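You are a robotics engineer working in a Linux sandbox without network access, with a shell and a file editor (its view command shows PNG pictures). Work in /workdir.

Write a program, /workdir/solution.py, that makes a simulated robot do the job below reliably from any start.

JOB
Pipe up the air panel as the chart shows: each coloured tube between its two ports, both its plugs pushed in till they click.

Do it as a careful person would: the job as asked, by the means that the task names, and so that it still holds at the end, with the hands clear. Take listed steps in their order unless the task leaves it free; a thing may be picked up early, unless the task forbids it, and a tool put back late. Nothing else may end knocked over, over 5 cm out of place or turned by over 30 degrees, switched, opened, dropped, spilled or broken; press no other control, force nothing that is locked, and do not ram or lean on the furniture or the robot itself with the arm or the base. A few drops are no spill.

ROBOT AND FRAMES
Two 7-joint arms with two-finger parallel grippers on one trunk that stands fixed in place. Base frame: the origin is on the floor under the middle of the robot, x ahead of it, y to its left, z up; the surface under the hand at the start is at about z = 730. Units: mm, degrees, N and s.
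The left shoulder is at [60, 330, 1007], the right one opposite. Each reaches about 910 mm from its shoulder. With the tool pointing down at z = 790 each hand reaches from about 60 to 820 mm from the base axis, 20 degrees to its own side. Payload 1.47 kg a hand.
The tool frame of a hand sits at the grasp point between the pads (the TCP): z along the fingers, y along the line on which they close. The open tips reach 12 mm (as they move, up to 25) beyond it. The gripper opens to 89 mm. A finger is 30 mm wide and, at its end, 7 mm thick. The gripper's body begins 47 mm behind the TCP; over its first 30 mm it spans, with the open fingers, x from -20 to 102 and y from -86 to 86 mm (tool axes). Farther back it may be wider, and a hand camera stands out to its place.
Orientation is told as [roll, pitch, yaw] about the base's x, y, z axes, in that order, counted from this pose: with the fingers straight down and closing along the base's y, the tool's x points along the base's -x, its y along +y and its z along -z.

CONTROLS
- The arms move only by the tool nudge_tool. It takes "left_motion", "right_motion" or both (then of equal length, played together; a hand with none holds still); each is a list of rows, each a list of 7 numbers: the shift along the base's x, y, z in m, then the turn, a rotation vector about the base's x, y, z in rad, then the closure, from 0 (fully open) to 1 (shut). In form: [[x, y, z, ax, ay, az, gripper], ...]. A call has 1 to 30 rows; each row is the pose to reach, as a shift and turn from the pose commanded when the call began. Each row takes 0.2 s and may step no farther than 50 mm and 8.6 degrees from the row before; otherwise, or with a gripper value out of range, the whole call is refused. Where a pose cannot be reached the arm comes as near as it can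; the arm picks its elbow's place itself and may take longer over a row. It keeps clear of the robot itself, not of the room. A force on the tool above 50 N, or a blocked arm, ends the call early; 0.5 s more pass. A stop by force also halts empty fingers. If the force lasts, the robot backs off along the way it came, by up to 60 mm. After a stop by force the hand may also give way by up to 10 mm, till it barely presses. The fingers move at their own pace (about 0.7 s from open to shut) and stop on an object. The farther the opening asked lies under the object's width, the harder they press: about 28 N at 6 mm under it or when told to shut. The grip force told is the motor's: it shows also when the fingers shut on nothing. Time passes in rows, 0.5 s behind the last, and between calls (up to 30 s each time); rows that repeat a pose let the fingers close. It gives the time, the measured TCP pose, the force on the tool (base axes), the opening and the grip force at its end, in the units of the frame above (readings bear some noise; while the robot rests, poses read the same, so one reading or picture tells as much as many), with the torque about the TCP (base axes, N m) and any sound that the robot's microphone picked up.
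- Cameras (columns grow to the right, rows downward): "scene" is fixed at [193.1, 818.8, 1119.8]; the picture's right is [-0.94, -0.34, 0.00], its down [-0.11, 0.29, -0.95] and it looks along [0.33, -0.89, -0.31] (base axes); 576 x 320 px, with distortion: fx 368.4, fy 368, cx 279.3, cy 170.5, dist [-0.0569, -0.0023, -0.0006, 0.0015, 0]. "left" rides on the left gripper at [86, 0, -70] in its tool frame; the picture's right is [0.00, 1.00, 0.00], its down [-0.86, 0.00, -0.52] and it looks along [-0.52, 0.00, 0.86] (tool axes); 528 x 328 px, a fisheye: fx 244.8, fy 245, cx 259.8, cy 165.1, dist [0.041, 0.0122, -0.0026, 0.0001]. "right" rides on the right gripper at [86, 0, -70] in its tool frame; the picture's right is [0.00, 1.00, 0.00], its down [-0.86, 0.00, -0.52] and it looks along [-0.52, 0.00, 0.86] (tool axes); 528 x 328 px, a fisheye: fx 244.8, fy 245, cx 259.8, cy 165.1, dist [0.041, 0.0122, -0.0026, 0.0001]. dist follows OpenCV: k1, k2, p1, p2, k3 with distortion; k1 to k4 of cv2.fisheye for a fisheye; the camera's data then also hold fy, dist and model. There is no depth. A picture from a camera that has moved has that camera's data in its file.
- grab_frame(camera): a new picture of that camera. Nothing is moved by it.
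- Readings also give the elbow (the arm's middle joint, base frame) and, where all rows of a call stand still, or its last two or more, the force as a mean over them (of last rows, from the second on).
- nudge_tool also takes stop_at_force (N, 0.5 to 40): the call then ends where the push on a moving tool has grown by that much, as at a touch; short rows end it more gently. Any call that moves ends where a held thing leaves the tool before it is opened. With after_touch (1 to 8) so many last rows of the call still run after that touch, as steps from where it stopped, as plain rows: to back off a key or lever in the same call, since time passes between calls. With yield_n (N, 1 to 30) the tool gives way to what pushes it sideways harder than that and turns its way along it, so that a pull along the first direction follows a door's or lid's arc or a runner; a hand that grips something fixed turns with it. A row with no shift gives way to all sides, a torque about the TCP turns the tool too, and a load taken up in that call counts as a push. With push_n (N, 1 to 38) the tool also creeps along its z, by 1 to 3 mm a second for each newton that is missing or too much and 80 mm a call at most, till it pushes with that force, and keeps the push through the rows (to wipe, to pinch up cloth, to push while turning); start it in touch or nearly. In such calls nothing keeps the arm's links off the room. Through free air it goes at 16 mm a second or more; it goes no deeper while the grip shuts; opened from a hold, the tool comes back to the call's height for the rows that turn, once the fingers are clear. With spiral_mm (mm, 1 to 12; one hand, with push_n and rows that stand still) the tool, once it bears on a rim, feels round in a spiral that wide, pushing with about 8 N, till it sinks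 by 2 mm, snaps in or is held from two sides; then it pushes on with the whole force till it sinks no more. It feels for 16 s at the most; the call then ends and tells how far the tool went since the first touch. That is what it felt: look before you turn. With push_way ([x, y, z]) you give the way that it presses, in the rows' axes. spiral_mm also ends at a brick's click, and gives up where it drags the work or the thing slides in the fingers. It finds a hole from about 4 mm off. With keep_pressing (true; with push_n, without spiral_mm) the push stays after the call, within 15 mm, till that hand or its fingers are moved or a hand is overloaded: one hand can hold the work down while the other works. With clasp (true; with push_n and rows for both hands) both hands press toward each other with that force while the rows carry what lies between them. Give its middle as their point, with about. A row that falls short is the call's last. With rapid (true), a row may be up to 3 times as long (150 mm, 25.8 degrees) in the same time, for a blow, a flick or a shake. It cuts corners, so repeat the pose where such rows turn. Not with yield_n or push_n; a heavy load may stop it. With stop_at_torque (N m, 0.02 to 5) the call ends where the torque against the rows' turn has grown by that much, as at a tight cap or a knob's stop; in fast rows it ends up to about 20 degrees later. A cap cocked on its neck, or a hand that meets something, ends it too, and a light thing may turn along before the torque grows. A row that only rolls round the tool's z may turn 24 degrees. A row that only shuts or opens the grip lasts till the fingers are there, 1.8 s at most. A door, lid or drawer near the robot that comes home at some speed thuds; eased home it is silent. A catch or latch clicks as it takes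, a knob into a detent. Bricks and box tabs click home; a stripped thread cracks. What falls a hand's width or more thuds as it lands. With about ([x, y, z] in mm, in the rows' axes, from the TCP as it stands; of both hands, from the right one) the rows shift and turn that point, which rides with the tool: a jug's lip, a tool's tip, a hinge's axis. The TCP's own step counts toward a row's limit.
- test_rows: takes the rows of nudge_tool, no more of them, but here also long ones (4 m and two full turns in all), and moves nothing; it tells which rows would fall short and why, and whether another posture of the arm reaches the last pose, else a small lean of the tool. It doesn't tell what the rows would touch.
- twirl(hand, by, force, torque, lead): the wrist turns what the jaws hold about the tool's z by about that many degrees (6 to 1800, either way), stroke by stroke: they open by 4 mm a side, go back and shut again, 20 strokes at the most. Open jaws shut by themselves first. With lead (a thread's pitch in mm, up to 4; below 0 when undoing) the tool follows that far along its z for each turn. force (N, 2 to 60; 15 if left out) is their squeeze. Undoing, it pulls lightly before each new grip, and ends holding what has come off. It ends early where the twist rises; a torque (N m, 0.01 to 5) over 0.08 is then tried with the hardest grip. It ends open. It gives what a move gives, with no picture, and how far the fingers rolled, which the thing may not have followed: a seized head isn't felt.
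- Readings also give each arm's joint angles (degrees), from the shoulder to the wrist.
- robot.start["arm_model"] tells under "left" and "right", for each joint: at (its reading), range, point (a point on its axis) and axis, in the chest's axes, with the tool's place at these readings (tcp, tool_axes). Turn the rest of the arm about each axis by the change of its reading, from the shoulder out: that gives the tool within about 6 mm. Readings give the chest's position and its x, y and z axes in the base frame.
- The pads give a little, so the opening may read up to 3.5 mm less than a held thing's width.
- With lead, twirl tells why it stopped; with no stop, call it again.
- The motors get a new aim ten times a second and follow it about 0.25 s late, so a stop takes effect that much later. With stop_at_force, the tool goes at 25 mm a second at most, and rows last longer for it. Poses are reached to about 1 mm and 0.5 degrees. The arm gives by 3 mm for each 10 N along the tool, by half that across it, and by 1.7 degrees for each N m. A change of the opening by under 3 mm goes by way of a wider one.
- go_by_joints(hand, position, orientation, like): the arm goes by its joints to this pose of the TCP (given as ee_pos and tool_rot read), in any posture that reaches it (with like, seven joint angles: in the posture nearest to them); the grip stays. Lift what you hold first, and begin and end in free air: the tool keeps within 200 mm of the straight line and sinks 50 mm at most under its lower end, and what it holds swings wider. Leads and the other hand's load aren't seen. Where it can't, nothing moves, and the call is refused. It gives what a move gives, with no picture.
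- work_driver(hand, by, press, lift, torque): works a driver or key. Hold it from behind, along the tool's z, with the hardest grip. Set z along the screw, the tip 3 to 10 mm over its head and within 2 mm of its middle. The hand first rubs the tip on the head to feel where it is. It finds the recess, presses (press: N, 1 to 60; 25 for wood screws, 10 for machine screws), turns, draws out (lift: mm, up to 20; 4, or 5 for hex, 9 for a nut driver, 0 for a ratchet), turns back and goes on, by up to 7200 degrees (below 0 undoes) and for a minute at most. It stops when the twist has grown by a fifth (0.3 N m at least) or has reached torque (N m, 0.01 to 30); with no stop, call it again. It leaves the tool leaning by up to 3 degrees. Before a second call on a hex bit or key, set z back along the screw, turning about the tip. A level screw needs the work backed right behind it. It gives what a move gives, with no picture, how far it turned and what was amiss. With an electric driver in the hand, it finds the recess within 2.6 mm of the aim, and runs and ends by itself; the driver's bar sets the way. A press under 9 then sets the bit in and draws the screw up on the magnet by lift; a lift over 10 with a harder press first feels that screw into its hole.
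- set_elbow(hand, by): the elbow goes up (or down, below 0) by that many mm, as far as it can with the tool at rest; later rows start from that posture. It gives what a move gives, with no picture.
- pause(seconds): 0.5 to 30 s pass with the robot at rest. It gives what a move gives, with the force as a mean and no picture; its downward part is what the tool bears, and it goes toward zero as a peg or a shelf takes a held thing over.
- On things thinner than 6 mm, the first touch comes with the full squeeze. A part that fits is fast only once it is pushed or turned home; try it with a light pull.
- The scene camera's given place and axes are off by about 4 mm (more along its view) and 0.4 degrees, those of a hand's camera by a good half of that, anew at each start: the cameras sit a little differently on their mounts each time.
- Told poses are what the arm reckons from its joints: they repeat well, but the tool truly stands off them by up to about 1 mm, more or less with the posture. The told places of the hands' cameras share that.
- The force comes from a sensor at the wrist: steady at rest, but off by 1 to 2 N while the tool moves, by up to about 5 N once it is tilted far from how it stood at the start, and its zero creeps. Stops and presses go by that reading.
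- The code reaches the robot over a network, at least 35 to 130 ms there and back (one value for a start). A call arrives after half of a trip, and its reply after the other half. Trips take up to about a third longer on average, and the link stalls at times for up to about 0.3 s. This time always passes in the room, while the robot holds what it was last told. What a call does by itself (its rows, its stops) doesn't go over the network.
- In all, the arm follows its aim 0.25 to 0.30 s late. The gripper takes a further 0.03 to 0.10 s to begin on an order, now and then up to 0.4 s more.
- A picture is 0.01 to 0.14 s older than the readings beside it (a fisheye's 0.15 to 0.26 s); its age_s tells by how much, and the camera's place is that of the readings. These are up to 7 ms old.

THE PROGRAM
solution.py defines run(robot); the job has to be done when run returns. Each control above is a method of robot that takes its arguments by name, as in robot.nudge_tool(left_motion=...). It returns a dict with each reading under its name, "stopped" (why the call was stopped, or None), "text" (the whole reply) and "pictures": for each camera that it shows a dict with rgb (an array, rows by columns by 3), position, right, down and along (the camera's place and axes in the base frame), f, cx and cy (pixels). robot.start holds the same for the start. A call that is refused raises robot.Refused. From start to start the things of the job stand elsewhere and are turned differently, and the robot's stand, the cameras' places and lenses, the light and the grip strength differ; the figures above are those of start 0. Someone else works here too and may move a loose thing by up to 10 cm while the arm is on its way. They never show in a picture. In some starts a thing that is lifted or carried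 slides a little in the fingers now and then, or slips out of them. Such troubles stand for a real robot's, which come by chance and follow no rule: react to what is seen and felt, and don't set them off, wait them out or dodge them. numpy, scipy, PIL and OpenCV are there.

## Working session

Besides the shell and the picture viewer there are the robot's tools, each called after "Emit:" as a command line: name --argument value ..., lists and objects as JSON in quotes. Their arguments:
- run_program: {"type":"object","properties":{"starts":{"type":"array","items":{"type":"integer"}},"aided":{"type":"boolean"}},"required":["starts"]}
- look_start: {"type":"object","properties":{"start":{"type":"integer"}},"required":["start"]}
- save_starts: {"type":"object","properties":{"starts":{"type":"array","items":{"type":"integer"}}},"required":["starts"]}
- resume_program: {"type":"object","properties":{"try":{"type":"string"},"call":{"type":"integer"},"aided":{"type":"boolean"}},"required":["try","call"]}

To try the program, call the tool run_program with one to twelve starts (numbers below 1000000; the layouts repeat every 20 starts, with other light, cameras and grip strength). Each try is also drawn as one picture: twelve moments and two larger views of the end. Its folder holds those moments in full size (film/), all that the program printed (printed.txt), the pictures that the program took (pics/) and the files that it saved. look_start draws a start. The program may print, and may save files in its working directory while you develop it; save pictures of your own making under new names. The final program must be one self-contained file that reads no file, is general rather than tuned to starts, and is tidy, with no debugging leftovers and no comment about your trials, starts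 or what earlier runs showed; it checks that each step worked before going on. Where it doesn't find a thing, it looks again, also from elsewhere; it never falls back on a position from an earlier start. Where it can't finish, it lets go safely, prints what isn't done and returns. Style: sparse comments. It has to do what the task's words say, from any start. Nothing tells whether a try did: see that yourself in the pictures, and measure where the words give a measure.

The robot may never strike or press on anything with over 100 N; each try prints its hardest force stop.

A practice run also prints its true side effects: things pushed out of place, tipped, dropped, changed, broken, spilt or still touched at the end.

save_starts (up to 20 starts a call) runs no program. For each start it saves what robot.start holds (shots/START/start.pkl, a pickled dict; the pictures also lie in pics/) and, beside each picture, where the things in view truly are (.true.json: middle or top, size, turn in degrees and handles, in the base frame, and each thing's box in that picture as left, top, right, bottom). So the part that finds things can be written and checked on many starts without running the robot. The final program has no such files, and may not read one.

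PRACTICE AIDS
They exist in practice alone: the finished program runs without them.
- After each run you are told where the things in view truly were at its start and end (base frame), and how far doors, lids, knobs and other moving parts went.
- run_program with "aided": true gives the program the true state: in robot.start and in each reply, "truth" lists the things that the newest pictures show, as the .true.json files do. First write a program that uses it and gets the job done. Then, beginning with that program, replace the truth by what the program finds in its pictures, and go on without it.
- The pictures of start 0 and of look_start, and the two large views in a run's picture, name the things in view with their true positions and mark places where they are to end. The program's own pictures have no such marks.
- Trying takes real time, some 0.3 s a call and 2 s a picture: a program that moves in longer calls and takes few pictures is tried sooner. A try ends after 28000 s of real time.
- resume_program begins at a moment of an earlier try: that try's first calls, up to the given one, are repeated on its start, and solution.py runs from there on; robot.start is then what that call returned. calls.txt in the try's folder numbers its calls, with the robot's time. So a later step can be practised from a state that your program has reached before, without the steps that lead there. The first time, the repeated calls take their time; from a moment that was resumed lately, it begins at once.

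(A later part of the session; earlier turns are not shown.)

```bash
cd /workdir && ls && wc -l src/*.py && cat build.sh && cat src/a_head.py src/b_view.py
```

```text
__pycache__
build.sh
dev.py
devlib.py
devwrap.py
exp1.py
final.py
lib.py
mont.py
mot.py
mounts.pkl
pics
runs
shots
solution.py
src
start0
t1.py
t10.py
t2.py
t3.py
t4.py
t5.py
t6.py
t7.py
t8.py
t9.py
top.py
tops.py
v
   47 src/a_head.py
  125 src/b_view.py
  121 src/c_panel.py
  211 src/d_plugs.py
  150 src/e_rig.py
  358 src/f_job.py
    4 src/z_run.py
 1016 total
#!/bin/bash
cd /workdir
cat src/[a-z]_*.py > final.py
if [ "$1" = final ]; then cp final.py solution.py; else cat final.py devwrap.py > solution.py; fi
python -m py_compile solution.py && wc -l solution.py
"""Pipes up the air panel: reads the chart, then plugs each tube into its two ports."""
import copy
import math
import re
from dataclasses import dataclass

import cv2
import numpy as np
from scipy import ndimage, sparse
from scipy.optimize import least_squares, minimize
from scipy.sparse.csgraph import dijkstra
from scipy.spatial.transform import Rotation

HANDS = ("left", "right")
SIDE = {"left": 1, "right": -1}
SHOULDER = {"left": np.array([60.0, 330.0]), "right": np.array([60.0, -330.0])}
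UP = np.array([0.0, 0.0, 1.0])
TOOL_AXES = np.diag([-1.0, 1.0, -1.0])
MOUNT = np.array([86.0, 0.0, -70.0])
MOUNT_AXES = np.array([[0, 1, 0], [-0.8562, 0, -0.5166], [-0.5166, 0, 0.8562]])
TABLE = 730.0

# The panel's ports from left to right: offset along its face, and their common height.
PORT_NAMES = ("OUT", "kicker A", "kicker B", "P", "1", "2", "3", "4", "lift A", "lift B")
PORT_OFFSETS = np.array([330.0, 245.0, 140.0, 45.0, 0.0, -40.0, -80.0, -120.0, -190.0, -320.0])
PORT_HEIGHT = 45.0
TABLE_DEPTH = 310.0  # so far before the face there is surely table

# Chroma of each tube colour against the grey table; black has none.
CHROMA = {"red": (0.85, 0.48), "yellow": (0.21, 0.78), "green": (-0.6, 0.11), "blue": (-0.3, -0.72)}
COLOURS = (*CHROMA, "black")


def unit(angle):
    return np.array([math.cos(math.radians(angle)), math.sin(math.radians(angle)), 0.0])


def wrap(angle):
    return (angle + 180) % 360 - 180


def turn(yaw=0.0, pitch=0.0):
    return Rotation.from_euler("xyz", [0, pitch, yaw], degrees=True)


def ramp(x, zero, one):
    return np.clip((x - zero) / (one - zero), 0, 1)


# ---------------------------------------------------------------- pictures

class View:
    """One fisheye picture of a hand camera, with its geometry and colour maps."""

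    def __init__(self, picture, hand, tcp):
        self.rgb = np.asarray(picture["rgb"])
        self.hand, self.tcp = hand, np.array(tcp, float)
        self.pos = np.array(picture["position"], float)
        self.axes = np.array([picture["right"], picture["down"], picture["along"]], float)
        self.tool = MOUNT_AXES.T @ self.axes
        self.focal = np.array([picture["f"], picture["fy"]])
        self.centre = np.array([picture["cx"], picture["cy"]])
        self.dist = np.array(picture["dist"], float)
        self.clear = np.ones(self.rgb.shape[:2], np.float32)

    def mount(self, place, axes):
        """Puts the camera where it truly sits on the tool."""
        self.pos, self.axes = self.tcp + place @ self.tool, axes @ self.tool

    def spread(self, angle):
        k, t = self.dist, angle * angle
        return 1 + t * (k[0] + t * (k[1] + t * (k[2] + t * k[3])))

    def project(self, points):
        q = (points - self.pos) @ self.axes.T
        r = np.hypot(q[..., 0], q[..., 1]) + 1e-9
        angle = np.arctan2(r, q[..., 2])
        return q[..., :2] * (angle * self.spread(angle) / r)[..., None] * self.focal + self.centre

    def ray(self, pixels):
        m = (pixels - self.centre) / self.focal
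        r = np.hypot(m[..., 0], m[..., 1]) + 1e-9
        angle = r
        for _ in range(6):
            angle = r / self.spread(angle)
        return np.concatenate([m * (np.sin(angle) / r)[..., None], np.cos(angle)[..., None]], -1) @ self.axes

    def on_plane(self, pixels, origin, normal):
        ray = self.ray(pixels)
        return self.pos + ray * ((origin - self.pos) @ normal / (ray @ normal))[..., None]

    def sample(self, image, points):
        """Values of an image of this view at a 2-D array of places."""
        return cv2.remap(image, self.project(points).astype(np.float32), None, cv2.INTER_LINEAR)

    def develop(self, white):
        """Sets how much of each tube colour, and of brass, every pixel shows."""
        rgb = self.rgb.astype(np.float32) / white.astype(np.float32)
        light = rgb.mean(-1)
        ground = cv2.medianBlur(np.clip(light * 150, 0, 255).astype(np.uint8), 61).astype(np.float32) / 150
        scale = light + 0.15 * np.clip(ground, 0.3, 1)
        a = (rgb[..., 0] - rgb[..., 1]) / scale
        b = ((rgb[..., 0] + rgb[..., 1]) / 2 - rgb[..., 2]) / scale
        chroma = np.hypot(a, b) + 1e-6
        self.maps = {}
        for colour, (p, q) in CHROMA.items():
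            full = math.hypot(p, q)
            along = (a * p + b * q) / full
            self.maps[colour] = ramp(along / full, 0.08, 0.75) * ramp(along / chroma, 0.86, 0.96)
        self.maps["black"] = ramp(light / (ground + 0.01), 0.85, 0.52) * ramp(chroma, 0.2, 0.1)
        self.brass = ramp(b, 0.06, 0.5) * ramp(b / chroma, 0.72, 0.88)
        self.painted = np.max([self.maps[c] for c in CHROMA], 0)
        self.light = light

    def table_colour(self):
        x, y = np.mgrid[300:560:6.0, -450:550:6.0]
        points = np.stack([x, y, np.full_like(x, TABLE)], -1)
        seen = self.sample(self.clear, points) > 0.9
        return np.median(self.sample(self.rgb, points)[seen], 0) if seen.sum() > 100 else None


FINGER_EDGES = np.array([[[-15, 44.4, -20], [-15, 44.4, 9]], [[-12, 44.4, 12], [10, 44.4, 12]],
                         [[15, 47.5, 12], [15, 50, 12]], [[15, 51.4, 10], [15, 51.4, 1]]])
FINGER_DEPTH = 2.5  # the pads' rounded edges make the fingers look this much nearer


def find_mount(views):
    """The camera's true place in the tool frame, from the outline of the open fingers."""
    brightest = np.max([v.rgb.mean(-1) for v in views], 0)
    lens = copy.copy(views[0])
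    lens.axes = MOUNT_AXES
    edges = np.concatenate([FINGER_EDGES, FINGER_EDGES * [1, -1, 1]])
    points = np.concatenate([np.linspace(a, b, 8) for a, b in edges])
    ahead = points + 0.01 * np.repeat(edges[:, 1] - edges[:, 0], 8, 0)

    def outline(place):
        lens.pos = place
        pixels = lens.project(points)
        t = lens.project(ahead) - pixels
        return pixels, t[:, ::-1] * [1, -1] * (np.sign(points[:, 1]) / np.linalg.norm(t, axis=1))[:, None]

    def level(pixels):
        return ndimage.map_coordinates(brightest, np.moveaxis(pixels, -1, 0)[::-1], order=1)

    def contrast(place):
        pixels, out = outline(place)
        return np.minimum(level(pixels + 2 * out), 90).mean() - level(pixels - 2 * out).mean()

    place = max(MOUNT + np.mgrid[-6:7, -6:7, -9:10:1.5].reshape(3, -1).T @ MOUNT_AXES, key=contrast)
    steps = np.arange(-4, 4.01, 0.25)
    for _ in range(2):
        pixels, out = outline(place)
        profile = level(pixels[:, None] + steps[:, None] * out[:, None])
        dark, bright = profile[:, :4].mean(1, keepdims=True), profile[:, -4:].mean(1, keepdims=True)
        edge = pixels + out * (4.125 - 8.25 * ramp(profile, dark, np.maximum(bright, dark + 1)).mean(1))[:, None]
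        sharp = (bright - dark)[:, 0] > 30
        if sharp.sum() < 24:
            return MOUNT
        place = least_squares(lambda p: ((outline(p)[0] - edge) * out).sum(1)[sharp], place,
                              loss="soft_l1", f_scale=0.3).x
    return place - FINGER_DEPTH * MOUNT_AXES[2]


def find_clear(views):
    """Which pixels are hidden neither by the open gripper nor by the lens's rim."""
    brightest = np.max([v.rgb.mean(-1) for v in views], 0)
    rows, cols = np.indices(brightest.shape)
    hidden = (brightest < 0.42 * np.median(brightest)) & (rows > 180)
    hidden |= (rows > 300) | (np.hypot(cols - views[0].centre[0], rows - views[0].centre[1]) > 268)
    hidden = cv2.morphologyEx(hidden.astype(np.uint8), cv2.MORPH_CLOSE, np.ones((13, 13), np.uint8))
    clear = 1 - cv2.dilate(hidden, np.ones((7, 7), np.uint8)).astype(np.float32)
    return np.pad(clear[2:-2, 2:-2], 2)
```

```bash
cd /workdir && cat src/c_panel.py src/d_plugs.py
```

```text
# ---------------------------------------------------------------- panel and chart

@dataclass
class Panel:
    origin: np.ndarray
    yaw: float

    @property
    def inward(self):
        return unit(self.yaw)

    @property
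    def leftward(self):
        return unit(self.yaw + 90)

    def port(self, k):
        return self.origin + PORT_OFFSETS[k] * self.leftward

    def place(self, gap, offset, height=0.0):
        """The point so far before the face, to the left of port 1 and over the table."""
        return self.origin - gap * self.inward + offset * self.leftward + (height - PORT_HEIGHT) * UP

    def gap(self, points):
        return (self.origin - points) @ self.inward

    def offset(self, points):
        return (points - self.origin) @ self.leftward

    @property
    def table(self):
        return self.origin[2] - PORT_HEIGHT


def find_ring(view, panel, guess, reach=9.0):
    """Where a port's brass ring shows on the panel's face, near a guess."""
    steps = np.arange(-reach - 10, reach + 10.1, 0.5)
    patch = guess + steps[:, None, None] * UP + steps[None, :, None] * panel.leftward
    radius = np.hypot(*np.mgrid[-20:21, -20:21]) / 2
    blur = 1.6 * np.linalg.norm(guess - view.pos) / view.focal[0]
    ring = cv2.GaussianBlur(((radius > 3) & (radius < 7.5)).astype(np.float32), (0, 0), blur)
    match = cv2.matchTemplate(view.sample(view.brass, patch), ring, cv2.TM_CCOEFF_NORMED)
    i, j = np.unravel_index(match.argmax(), match.shape)
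    if match[i, j] < 0.75 or not (0 < i < len(match) - 1 and 0 < j < len(match) - 1):
        return None
    if view.sample(view.clear, patch[i:i + 41, j:j + 41]).mean() < 0.9:
        return None
    fine = [0.25 * (a - c) / (a - 2 * b + c) for a, b, c in (match[i - 1:i + 2, j], match[i, j - 1:j + 2])]
    return patch[i + 20, j + 20] + fine[0] * UP + fine[1] * panel.leftward


def find_panel(views):
    """Where the row of ten brass rings fits best."""
    cell = 2.0
    x, y = np.mgrid[400:900:cell, -750:850:cell]
    plane = np.stack([x, y, np.full_like(x, TABLE + PORT_HEIGHT)], -1)
    spots = np.zeros(x.shape, np.float32)
    for view in views:
        brass = view.sample(view.brass * view.clear, plane)
        spots += np.clip(cv2.GaussianBlur(brass, (0, 0), 2) - cv2.GaussianBlur(brass, (0, 0), 6), -0.1, 0.12)
    best, panel = -np.inf, None
    for yaw in np.arange(-15, 15.1, 0.5):
        shifts = np.round(np.outer(PORT_OFFSETS, unit(yaw + 90)[:2]) / cell).astype(int)
        score = sum(np.roll(spots, -s, (0, 1)) for s in shifts)
        if score.max() > best:
            best, panel = score.max(), Panel(plane[np.unravel_index(score.argmax(), score.shape)], yaw)
    return panel


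def adjust(panel, views, mounts):
    """Fits the panel and both camera mounts to the rings; None unless nearly all rings are seen."""
    seen = [(v, k, find_ring(v, panel, panel.port(k))) for v in views for k in range(10)]
    seen = [(v, k, v.project(ring)) for v, k, ring in seen if ring is not None]
    if len({k for _, k, _ in seen}) < 9:
        return None

    def unpack(p):
        fitted = {}
        for hand, change in zip(HANDS, p[4:].reshape(2, 6)):
            swing = Rotation.from_rotvec(change[:3], degrees=True)
            fitted[hand] = swing.apply(mounts[hand][0]) + change[3:], swing.apply(mounts[hand][1])
        return Panel(p[:3], p[3]), fitted

    def misfit(p):
        trial, fitted = unpack(p)
        errors = [p[4:] / np.tile([0.3, 0.3, 0.3, 0.5, 0.5, 0.5], 2), [(trial.table - TABLE) / 1.0]]
        for view, k, pixel in seen:
            lens = copy.copy(view)
            lens.mount(*fitted[view.hand])
            errors.append((lens.project(trial.port(k)) - pixel) / 0.5)
        return np.concatenate(errors)

    return unpack(least_squares(misfit, np.r_[panel.origin, panel.yaw, np.zeros(12)], loss="soft_l1").x)


def read_chart(view, panel):
    """Each colour's two ports, left one first, from the chart's row of dots; None if unclear."""
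    inks = np.stack([cv2.GaussianBlur(view.maps[c] * view.clear, (0, 0), 1.3) for c in COLOURS])
    ink = inks.max(0)
    spots = ink - cv2.GaussianBlur(ink, (0, 0), 5)
    rows, cols = np.nonzero((spots == ndimage.maximum_filter(spots, 5)) & (spots > 0.15))
    rays = view.ray(np.stack([cols, rows], -1))
    rays = rays[(rays @ panel.inward > 0.4) & (np.abs(rays[:, 2]) < 0.5)]
    rays = rays / (rays @ panel.inward)[:, None]
    apart = rays[:, None] - rays[None]
    across = apart @ panel.leftward
    left, right = np.nonzero((across > 0.45) & (across < 1.6) & (np.abs(apart[..., 2]) < 0.25 * across))
    if not len(left):
        return None

    # The dots are spaced like the ports, seen in perspective.
    share = ((PORT_OFFSETS[0] - PORT_OFFSETS) / np.ptp(PORT_OFFSETS))[:, None]
    depth = np.geomspace(0.7, 1.43, 25)[:, None, None, None]
    dots = rays[left, None] * (1 - share) + rays[right, None] * share * depth
    pixels = view.project(view.pos + dots.reshape(-1, 10, 3))
    seen = np.stack([ndimage.map_coordinates(layer, pixels.T[::-1], order=1).T for layer in inks], -1)
    score = np.sort(seen, 1)[:, -2].sum(-1) + 3 * seen.max(-1).min(-1)
    best = seen[score.argmax()]
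    wiring = {colour: tuple(np.flatnonzero(best.argmax(-1) == k)) for k, colour in enumerate(COLOURS)}
    return wiring if best.max(-1).min() > 0.35 and all(len(ports) == 2 for ports in wiring.values()) else None


# ---------------------------------------------------------------- plugs and tubes

# A plug along its axis, from its middle: brass stem, coloured body, ferrule and the tube's first bit.
TIP, SHOULDER_AT, BACK, TAIL = 24.0, 12.0, -14.0, -24.0
BODY_RADIUS = 6.5
PARTS = ((TAIL - 8, TAIL, 2.0), (TAIL, BACK, 3.8), (BACK, SHOULDER_AT, BODY_RADIUS), (SHOULDER_AT, TIP, 2.5))


@dataclass(eq=False)
class Plug:
    colour: str
    centre: np.ndarray
    heading: float
    rise: float = 0.0
    score: float = 0.0

    @property
    def axis(self):
        return unit(self.heading) * math.cos(math.radians(self.rise)) + UP * math.sin(math.radians(self.rise))

    def at(self, s):
        return self.centre + s * self.axis


class Patch:
    """The pixels of one view round a plug, to be compared with a drawing of it."""

    def __init__(self, view, colour, centre, radius=40.0):
        self.pos, self.colour = view.pos, colour
        self.pixel = np.linalg.norm(centre - view.pos) / view.focal[0]
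        u, v = view.project(centre)
        rows, cols = np.indices(view.clear.shape)
        near = (np.hypot(cols - u, rows - v) < radius / self.pixel) & (view.clear > 0.5)
        if self.pixel < 0.9:
            near &= (rows + cols) % 2 == 0
        self.rays = view.ray(np.stack([cols[near], rows[near]], -1))
        self.paint, self.brass = view.maps[colour][near], view.brass[near]
        others = np.max([view.maps[c][near] for c in CHROMA if c not in (colour, "yellow")], 0)
        self.weight = 1 - 0.8 * others

    def draw(self, plug):
        """How much of each pixel the tube, ferrule, body and stem cover."""
        axis, offset = plug.axis, self.pos - plug.centre
        cos = self.rays @ axis
        sin = np.sqrt(np.maximum(1 - cos * cos, 1e-3))
        side = np.abs(self.rays @ np.cross(axis, offset)) / sin
        along = (offset @ axis - cos * (self.rays @ offset)) / (sin * sin)
        soft = 2.2 * self.pixel
        covers = []
        for start, end, radius in PARTS:
            cap = np.sqrt(np.maximum(radius ** 2 - side ** 2, 0)) * np.abs(cos) / sin
            inside = (np.minimum(along - start, end - along) + cap) * sin
            covers.append(np.clip((radius - side) / soft + 0.5, 0, 1) * np.clip(inside / soft + 0.5, 0, 1))
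        free = 1.0
        for k in range(4) if offset @ axis < 0 else range(3, -1, -1):
            covers[k], free = covers[k] * free, free * (1 - covers[k])
        return covers

    def misfit(self, plug):
        tube, _, body, stem = self.draw(plug)
        if self.colour == "yellow":
            return (self.paint - body - 0.7 * (tube + stem)) * self.weight
        return np.r_[(self.paint - body - 0.7 * tube) * self.weight, 1.5 * (self.brass - 0.8 * stem) * self.weight]

    def evidence(self, plug):
        """Sums for the share of the body and the stem that show, and of paint beside the plug."""
        tube, ferrule, body, stem = self.draw(plug)
        return np.array([[part @ (seen * self.weight), part @ self.weight] for part, seen in
                         ((body ** 2, self.paint), (stem ** 2, self.brass), (ferrule ** 2, self.paint))])


def fit_plug(views, colour, centre, table, headings=range(0, 360, 20)):
    """The pose of a plug near a place that best explains the pictures, with a score up to 1."""
    patches = [p for p in (Patch(v, colour, centre) for v in views) if len(p.rays) > 150]
    patches = sorted(patches, key=lambda p: p.pixel)[:4]
    if not patches:
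        return None
    lying = table + BODY_RADIUS

    def misfit(p, hold=1.0):
        plug = Plug(colour, p[:3], p[3], p[4])
        sunk = max(lying + 10 * abs(math.sin(math.radians(p[4]))) - p[2], 0)
        priors = [hold * 0.05 * (p[2] - lying), hold * 0.04 * p[4], sunk]
        return np.concatenate([patch.misfit(plug) for patch in patches] + [priors])

    def refine(p, hold=1.0):
        return least_squares(lambda d: misfit(p + d - 100, hold), np.full(5, 100.0), diff_step=2e-3,
                             x_scale=[1, 1, 1, 4, 4], max_nfev=12, xtol=1e-4, ftol=1e-3)

    starts = sorted((np.array([*(centre + unit(h)), h, 0.0]) for h in headings), key=lambda p: np.sum(misfit(p) ** 2))
    starts = starts[:1] + [p for p in starts if abs(wrap(p[3] - starts[0][3])) > 90][:1]
    start, fit = min(((p, refine(p)) for p in starts), key=lambda pair: pair[1].cost)
    pose = start + fit.x - 100
    if pose[2] < lying + 2.5 and abs(pose[4]) < 7:
        pose = pose + refine(pose, 200).x - 100
    plug = Plug(colour, pose[:3], wrap(pose[3]), pose[4])
    sums = sum(patch.evidence(plug) for patch in patches)
    body, stem, ferrule = sums[:, 0] / (sums[:, 1] + 1)
    plug.score = body * (0.5 + 0.5 * ramp(stem, 0.1, 0.45)) * (1 - 0.5 * ramp(ferrule, 0.5, 0.9))
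    return plug


class Survey:
    """Where each colour lies before the panel, seen from several places at once."""

    CELL = 2.0

    def __init__(self, views, panel, low, high):
        self.views, self.panel, self.low = views, panel, np.array(low, float)
        x, y = np.mgrid[low[0]:high[0]:self.CELL, low[1]:high[1]:self.CELL]
        self.grid = np.stack([x, y, np.full_like(x, panel.table)], -1)
        self.line, self.line_z, self.blob, self.blob_z = np.zeros((4, len(COLOURS), *x.shape), np.float32)
        disc = cv2.getStructuringElement(cv2.MORPH_ELLIPSE, (7, 7)).astype(np.float32)
        logs = [np.log(np.dstack([v.maps[c] for c in COLOURS]) + 0.06) for v in views]
        gap, offset = panel.gap(self.grid), panel.offset(self.grid)
        beside = (offset > PORT_OFFSETS[0] + 60) | (offset < PORT_OFFSETS[-1] - 70)
        self.beyond = gap > TABLE_DEPTH
        for height in np.arange(3.0, 66.0, 3.5):
            points = self.grid + height * UP
            total, weights = 0.0, 0.0
            for view, log in zip(views, logs):
                pixels = view.project(points).astype(np.float32)
                weight = cv2.remap(view.clear, pixels, None, cv2.INTER_LINEAR)
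                weight *= np.minimum(330 ** 2 / np.sum((points - view.pos) ** 2, -1), 1) ** 1.5
                total = total + weight[..., None] * cv2.remap(log, pixels, None, cv2.INTER_LINEAR)
                weights = weights + weight
            seen = np.exp((total + 0.03 * math.log(0.06)) / (weights[..., None] + 0.03)) - 0.06
            seen *= ((gap > (2 if height > 30 else 14)) | beside)[..., None] * (1 - 0.002 * height)
            seen[self.beyond, -1] = 0
            for k in range(len(COLOURS)):
                layer = seen[..., k].astype(np.float32)
                for best, z, value in ((self.line, self.line_z, layer),
                                       (self.blob, self.blob_z, cv2.filter2D(layer, -1, disc / disc.sum()))):
                    z[k][value > best[k]] = height
                    np.maximum(best[k], value, out=best[k])

    def cell(self, point):
        index = np.round((point[:2] - self.low) / self.CELL).astype(int)
        return tuple(np.clip(index, 0, np.array(self.grid.shape[:2]) - 1))

    def plugs(self, colour, count, skip=()):
        """The best plugs of a colour, leaving out those at the places to skip."""
        k = COLOURS.index(colour)
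        blob = self.blob[k].copy()
        for place in skip:
            blob[np.linalg.norm((self.grid - place)[..., :2], axis=-1) < 20] = 0
        found = []
        for _ in range(count + 4):
            at = np.unravel_index(blob.argmax(), blob.shape)
            if blob[at] < 0.25 or sum(p.score > 0.7 for p in found) >= count:
                break
            near = np.linalg.norm(self.grid - self.grid[at], axis=-1) < 14
            near &= (blob > 0.75 * blob[at]) & (np.abs(self.blob_z[k] - self.blob_z[k][at]) < 8)
            centre = self.grid[near].mean(0) + max(self.blob_z[k][near].mean(), BODY_RADIUS) * UP
            plug = fit_plug(self.views, colour, centre, self.panel.table)
            blob[np.linalg.norm(self.grid - self.grid[at], axis=-1) < 12] = 0
            if plug is None or plug.score < 0.4:
                continue
            for s in (-10, 0, 10):
                blob[np.linalg.norm((self.grid - plug.at(s))[..., :2], axis=-1) < 9] = 0
            if all(np.linalg.norm(plug.centre - place) > 11 for place in [*skip, *(p.centre for p in found)]):
                found.append(plug)
        return sorted(found, key=lambda p: -p.score)[:count]

    def trace(self, first, second):
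        """The tube from one plug to the other, as points some 2 mm apart."""
        k = COLOURS.index(first.colour)
        ridge = self.line[k] - 0.7 * ndimage.median_filter(self.line[k], 9)
        cost = 1 / (np.maximum(ramp(ridge, 0.08, 0.4), 0.3 * self.beyond) + 0.04)
        index = np.arange(cost.size).reshape(cost.shape)
        links = [(index[:-1], index[1:], 1), (index[:, :-1], index[:, 1:], 1),
                 (index[:-1, :-1], index[1:, 1:], 1.414), (index[:-1, 1:], index[1:, :-1], 1.414)]
        a, b = (np.concatenate([link[n].ravel() for link in links]) for n in (0, 1))
        length = np.concatenate([np.full(link[0].size, link[2]) for link in links])
        graph = sparse.csr_matrix(((cost.flat[a] + cost.flat[b]) * length, (a, b)), (cost.size, cost.size))
        start, end = (index[self.cell(p.at(TAIL - 4))] for p in (first, second))
        before = dijkstra(graph, directed=False, indices=end, return_predecessors=True)[1]
        path = [start]
        while path[-1] != end:
            path.append(before[path[-1]])
        points = self.grid.reshape(-1, 3)[path] + np.outer(ndimage.median_filter(self.line_z[k].flat[path], 21), UP)
        return ndimage.gaussian_filter1d(points, 2, axis=0, mode="nearest")


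def fit_held(view, held):
    """A held plug's pose from a view set in the hand's own axes; None if its stem is not seen."""
    patch = Patch(view, held.colour, held.centre)
    across = np.abs(patch.rays[:, 1] / -patch.rays[:, 2] * (view.pos - held.centre)[2] + view.pos[1])
    patch.weight = (across < 5.0) * 1.0
    ahead = patch.rays[:, 0] / -patch.rays[:, 2] * (view.pos - held.centre)[2] + view.pos[0] - held.centre[0]
    patch.weight *= ahead < TIP + 14

    def plug_at(p):
        return Plug(held.colour, held.centre + p[:3], held.heading, held.rise + p[3])

    def misfit(p):
        plug = plug_at(p)
        if held.colour == "black":
            errors = 1.5 * (patch.brass - 0.8 * patch.draw(plug)[3]) * patch.weight
        else:
            errors = patch.misfit(plug)
        return np.r_[errors, p * [0.15, 1.0, 1.5, 0.6]]

    start = min((np.array([s, 0.0, 0.0, 0.0]) for s in range(-16, 11, 2)), key=lambda p: np.sum(misfit(p) ** 2))
    fit = least_squares(lambda d: misfit(start + d - 100), np.full(4, 100.0), diff_step=1e-3, max_nfev=20)
    plug = plug_at(start + fit.x - 100)
    shown, drawn = patch.evidence(plug)[1]
    plug.score = shown / (drawn + 1)
    return plug if plug.score > 0.2 else None
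```

```bash
cd /workdir && cat src/e_rig.py src/z_run.py devwrap.py
```

```text
# ---------------------------------------------------------------- the robot

@dataclass
class Pose:
    """Of a TCP; the yaw counts whole turns, and a pitch below 0 leans the fingers forward."""
    pos: np.ndarray
    yaw: float = 0.0
    pitch: float = 0.0

    @property
    def rot(self):
        return turn(self.yaw, self.pitch)

    def shifted(self, by):
        return Pose(self.pos + by, self.yaw, self.pitch)

    def toward(self, other, share):
        return Pose(self.pos + share * (other.pos - self.pos), self.yaw + share * (other.yaw - self.yaw),
                    self.pitch + share * (other.pitch - self.pitch))


def closure(width):
    return float(np.clip(1 - width / 89.0, 0, 1))


class Rig:
    """The arms and their cameras."""

    def __init__(self, robot):
        self.robot, self.reply = robot, robot.start
        self.yaw = dict.fromkeys(HANDS, 0.0)
        self.grip = dict.fromkeys(HANDS, 0.0)
        self.mounts = {hand: (MOUNT, MOUNT_AXES) for hand in HANDS}
        self.clear, self.white = {}, {}

    def pos(self, hand):
        return np.array(self.reply[hand + "_ee_pos"], float)

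    def rot(self, hand):
        return Rotation.from_euler("xyz", self.reply[hand + "_tool_rot"], degrees=True)

    def pose(self, hand):
        _, pitch, yaw = self.reply[hand + "_tool_rot"]
        self.yaw[hand] += wrap(yaw - self.yaw[hand])
        return Pose(self.pos(hand), self.yaw[hand], pitch)

    def force(self, hand):
        return np.array(self.reply[hand + "_wrist_force"], float)

    def width(self, hand):
        return self.reply[hand + "_width"]

    def steps(self, hand, path, stride, swing):
        poses, last = [], self.pose(hand)
        for pose in path:
            angle = abs(pose.yaw - last.yaw) + abs(pose.pitch - last.pitch)
            count = max(1, math.ceil(np.linalg.norm(pose.pos - last.pos) / stride), math.ceil(angle / swing))
            poses += [last.toward(pose, (k + 1) / count) for k in range(count)]
            last = pose
        return poses

    def rows(self, hand, poses):
        pos, back = self.pos(hand), self.rot(hand).inv()
        return [[*((p.pos - pos) / 1000).tolist(), *(p.rot * back).as_rotvec().tolist(), self.grip[hand]]
                for p in poses]

    def call(self, **arguments):
        self.reply = self.robot.nudge_tool(**arguments)
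        for hand in HANDS:
            self.pose(hand)
        return not self.reply["stopped"]

    def move_both(self, paths, stride=40.0, **options):
        """Moves hands through poses; False if the move was stopped or a hand fell short."""
        for _ in range(6):
            poses = {hand: self.steps(hand, path, stride, 7.0) for hand, path in paths.items()}
            count = max(map(len, poses.values())) + 1
            poses = {hand: p + p[-1:] * (count - len(p)) for hand, p in poses.items()}
            rows = {hand + "_motion": self.rows(hand, p[:min(30, count)]) for hand, p in poses.items()}
            if not self.call(**rows, **options):
                return False
            if not all(self.is_at(hand, p[min(30, count) - 1]) for hand, p in poses.items()):
                return False
            if count <= 30:
                return True
            paths = {hand: p[30:] for hand, p in poses.items()}
        return False

    def move(self, hand, *path, width=None, **options):
        if width is not None:
            self.grip[hand] = closure(width)
        return self.move_both({hand: path}, **options)

    def nudge(self, hand, by, count=1, hold=1, **options):
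        """Shifts the commanded pose, which under a load is not the measured one."""
        rows = [[*(by * min((k + 1) / count, 1) / 1000).tolist(), 0.0, 0.0, 0.0, self.grip[hand]]
                for k in range(count + hold)]
        return self.call(**{hand + "_motion": rows}, **options)

    def set_grip(self, hand, width):
        self.grip[hand] = closure(width)
        return self.nudge(hand, np.zeros(3), hold=2)

    def is_at(self, hand, pose):
        turned = (pose.rot * self.rot(hand).inv()).magnitude()
        return np.linalg.norm(self.pos(hand) - pose.pos) < 6 and turned < math.radians(3)

    def can_reach(self, hand, path):
        if any(np.linalg.norm(p.pos[:2] - SHOULDER[hand]) > 760 for p in path):
            return False
        rows = self.rows(hand, self.steps(hand, path, 400.0, 60.0))
        try:
            return "every row is in reach" in self.robot.test_rows(**{hand + "_motion": rows})["text"]
        except self.robot.Refused:
            return False

    def set_posture(self, hand, pose, like):
        """Goes to a pose with the elbow out and the wrist free to turn outward."""
        try:
            self.reply = self.robot.go_by_joints(hand=hand, position=pose.pos.tolist(),
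                                                 orientation=[0.0, pose.pitch, pose.yaw], like=like)
            self.yaw[hand] = 0.0
        except self.robot.Refused:
            self.move(hand, pose)

    def snap(self, hand):
        return View(self.robot.grab_frame(camera=hand)["pictures"][hand], hand, self.pos(hand))

    def prepare(self, view):
        view.mount(*self.mounts[view.hand])
        if self.grip[view.hand] == 0:
            view.clear = self.clear[view.hand]
        view.develop(self.white[view.hand])
        return view

    def look(self, hand):
        return self.prepare(self.snap(hand))

    def calibrate(self, views):
        """Learns each camera's place, blind parts and colour cast from pictures with open fingers."""
        for hand in HANDS:
            own = [v for v in views if v.hand == hand]
            self.mounts[hand], self.clear[hand] = (find_mount(own), MOUNT_AXES), find_clear(own)
            for view in own:
                view.clear = self.clear[hand]
            self.white[hand] = np.median([c for c in (v.table_colour() for v in own) if c is not None], 0)
        for view in views:
            self.prepare(view)


def run(robot):
    Job(robot).work()


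# ================= development wrapper (not part of the final program)
import pickle as _pk, time as _time, traceback as _tb
np.set_printoptions(precision=1, suppress=True, linewidth=200)
_LOG = open('log.txt', 'w'); _REC = []; _N = {'sv': 0, 'call': 0}; _T = {}
def _L(*a): print(*a, file=_LOG, flush=True)
class _Proxy:
    def __init__(self, r): self._r = r; self.start = r.start; self.Refused = r.Refused
    def __getattr__(self, name):
        def f(**kw):
            _N['call'] += 1
            try: s = getattr(self._r, name)(**kw)
            except self._r.Refused as e:
                _L('    REFUSED', name, str(e)[:300]); _REC.append((name, 'refused')); raise
            if 'truth' in s and name == 'grab_frame': _T['truth'] = s['truth']
            _REC.append((name, {k: ({c: {a: b for a, b in p.items() if a != 'rgb'} for c, p in v.items()} if k == 'pictures' else v) for k, v in s.items()}))
            if name == 'test_rows':
                if 'every row' not in s['text']: _L('      test', list(kw)[0][:5], s['text'][:230].replace('\n', ' | '))
            elif name != 'grab_frame':
                hs = [h for h in HANDS if h + '_motion' in kw or kw.get('hand') == h]
                if len(hs) == 1 or s['stopped']:
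                    h = hs[0]
                    _L('    #%d t=%.0f' % (_N['call'], s['time']), h[0], s[h + '_ee_pos'], s[h + '_tool_rot'], 'F', s[h + '_wrist_force'], 'w', s[h + '_width'], 'j7', s[h + '_joint angles'][6], s.get('heard') or '', (s['stopped'] or '')[:150])
                elif s.get('heard'): _L('    heard', s['heard'])
            return s
        return f
_BGR = {'red': (0, 0, 255), 'blue': (255, 0, 0), 'green': (0, 160, 0), 'yellow': (0, 200, 230), 'black': (0, 0, 0)}
def _top(job, z=1.5):
    sv = job.survey
    im = np.full((*sv.line.shape[1:], 3), 255, np.float32)
    for k, c in enumerate(COLOURS):
        a = ramp(sv.line[k], .15, .7)[..., None]; im = im * (1 - a) + a * np.array(_BGR[c])
    im = cv2.resize(im.astype(np.uint8), None, fx=z, fy=z, interpolation=cv2.INTER_LINEAR)
    px = lambda p: (int((p[1] - sv.low[1]) / sv.CELL * z + z / 2), int((p[0] - sv.low[0]) / sv.CELL * z + z / 2))
    for t in job.tubes.values():
        if t:
            for p in t[1][::6]: cv2.circle(im, px(p), 1, (255, 0, 255) if p[2] < sv.panel.table + 12 else (255, 255, 0), -1)
    for ps in job.loose.values():
        for p in ps: cv2.arrowedLine(im, px(p.at(-24)), px(p.at(40)), (255, 0, 255), 1, tipLength=.15)
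    for k in range(10): cv2.circle(im, px(sv.panel.port(k) + 3 * sv.panel.inward), 3, _BGR[job.seated[k]] if k in job.seated else (180, 180, 180), -1)
    return im[::-1, ::-1].copy()
def _fmt(x):
    if isinstance(x, Plug): return '<%s %s h%.0f r%.0f s%.2f>' % (x.colour, x.centre, x.heading, x.rise, x.score)
    if isinstance(x, Pose): return '(%s y%.0f p%.0f)' % (x.pos, x.yaw, x.pitch)
    if isinstance(x, (tuple, list)): return ' '.join(_fmt(y) for y in x)
    if isinstance(x, View): return ''
    if isinstance(x, float): return '%.1f' % x
    return getattr(x, '__name__', None) or str(x)
def _true(p):
    ts = [t for t in _T.get('truth', []) if t['name'] == p.colour + ' plug']
    if not ts: return ''
    t = min(ts, key=lambda t: np.linalg.norm(np.array(t['centre']) - p.centre))
    return 'true %s h%.0f tilt%s' % (t['centre'], t['yaw'] + 90, t.get('tilt'))
def _hook(name):
    old = getattr(Job, name)
    def new(self, *a, **kw):
        r = old(self, *a, **kw)
        if name == 'take_stock':
            _N['sv'] += 1; _T['top'] = _top(self)
            _L('SURVEY', _N['sv'], 'call', _N['call'], 'views', len(self.survey.views), 'seated', sorted(map(int, self.seated)), 'len', [t and int(np.linalg.norm(np.diff(t[1], axis=0), axis=1).sum()) for t in self.tubes.values()])
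            for ps in self.loose.values():
                for p in ps:
                    if p.score < .7 or abs(p.rise) > 3 or p.centre[2] > 740: _L('  odd', _fmt(p), _true(p))
            _pk.dump((self.panel, self.wiring, dict(self.seated), dict(self.loose), dict(self.tubes), self.rig.mounts, self.rig.white), open('sv%02d.pkl' % _N['sv'], 'wb')) if False else None
        elif name == 'plan':
            _L('PLAN', _fmt(r))
            im = _T['top']; cv2.putText(im, '%d %s' % (_N['sv'], _fmt(r)), (4, im.shape[0] - 6), 0, .42, (0, 0, 160), 1); cv2.imwrite('top%02d.png' % _N['sv'], im)
        else: _L('  ' + name, '->', _fmt(r), _true(r) if name == 'look_closely' and isinstance(r, Plug) else '')
        return r
    setattr(Job, name, new)
for _n in ('take_stock', 'plan', 'look_closely', 'pick', 'carry', 'sight', 'insert', 'install', 'relay', 'drag', 'reseat', 'locate_panel', 'read_wiring'):
    if hasattr(Job, _n): _hook(_n)
_run = run
def run(robot):
    t0 = _time.time()
    try: _run(_Proxy(robot))
    except Exception: _L(_tb.format_exc()); raise
    finally:
        _pk.dump(_REC, open('rec.pkl', 'wb')); _L('END real %.0f s' % (_time.time() - t0))
```

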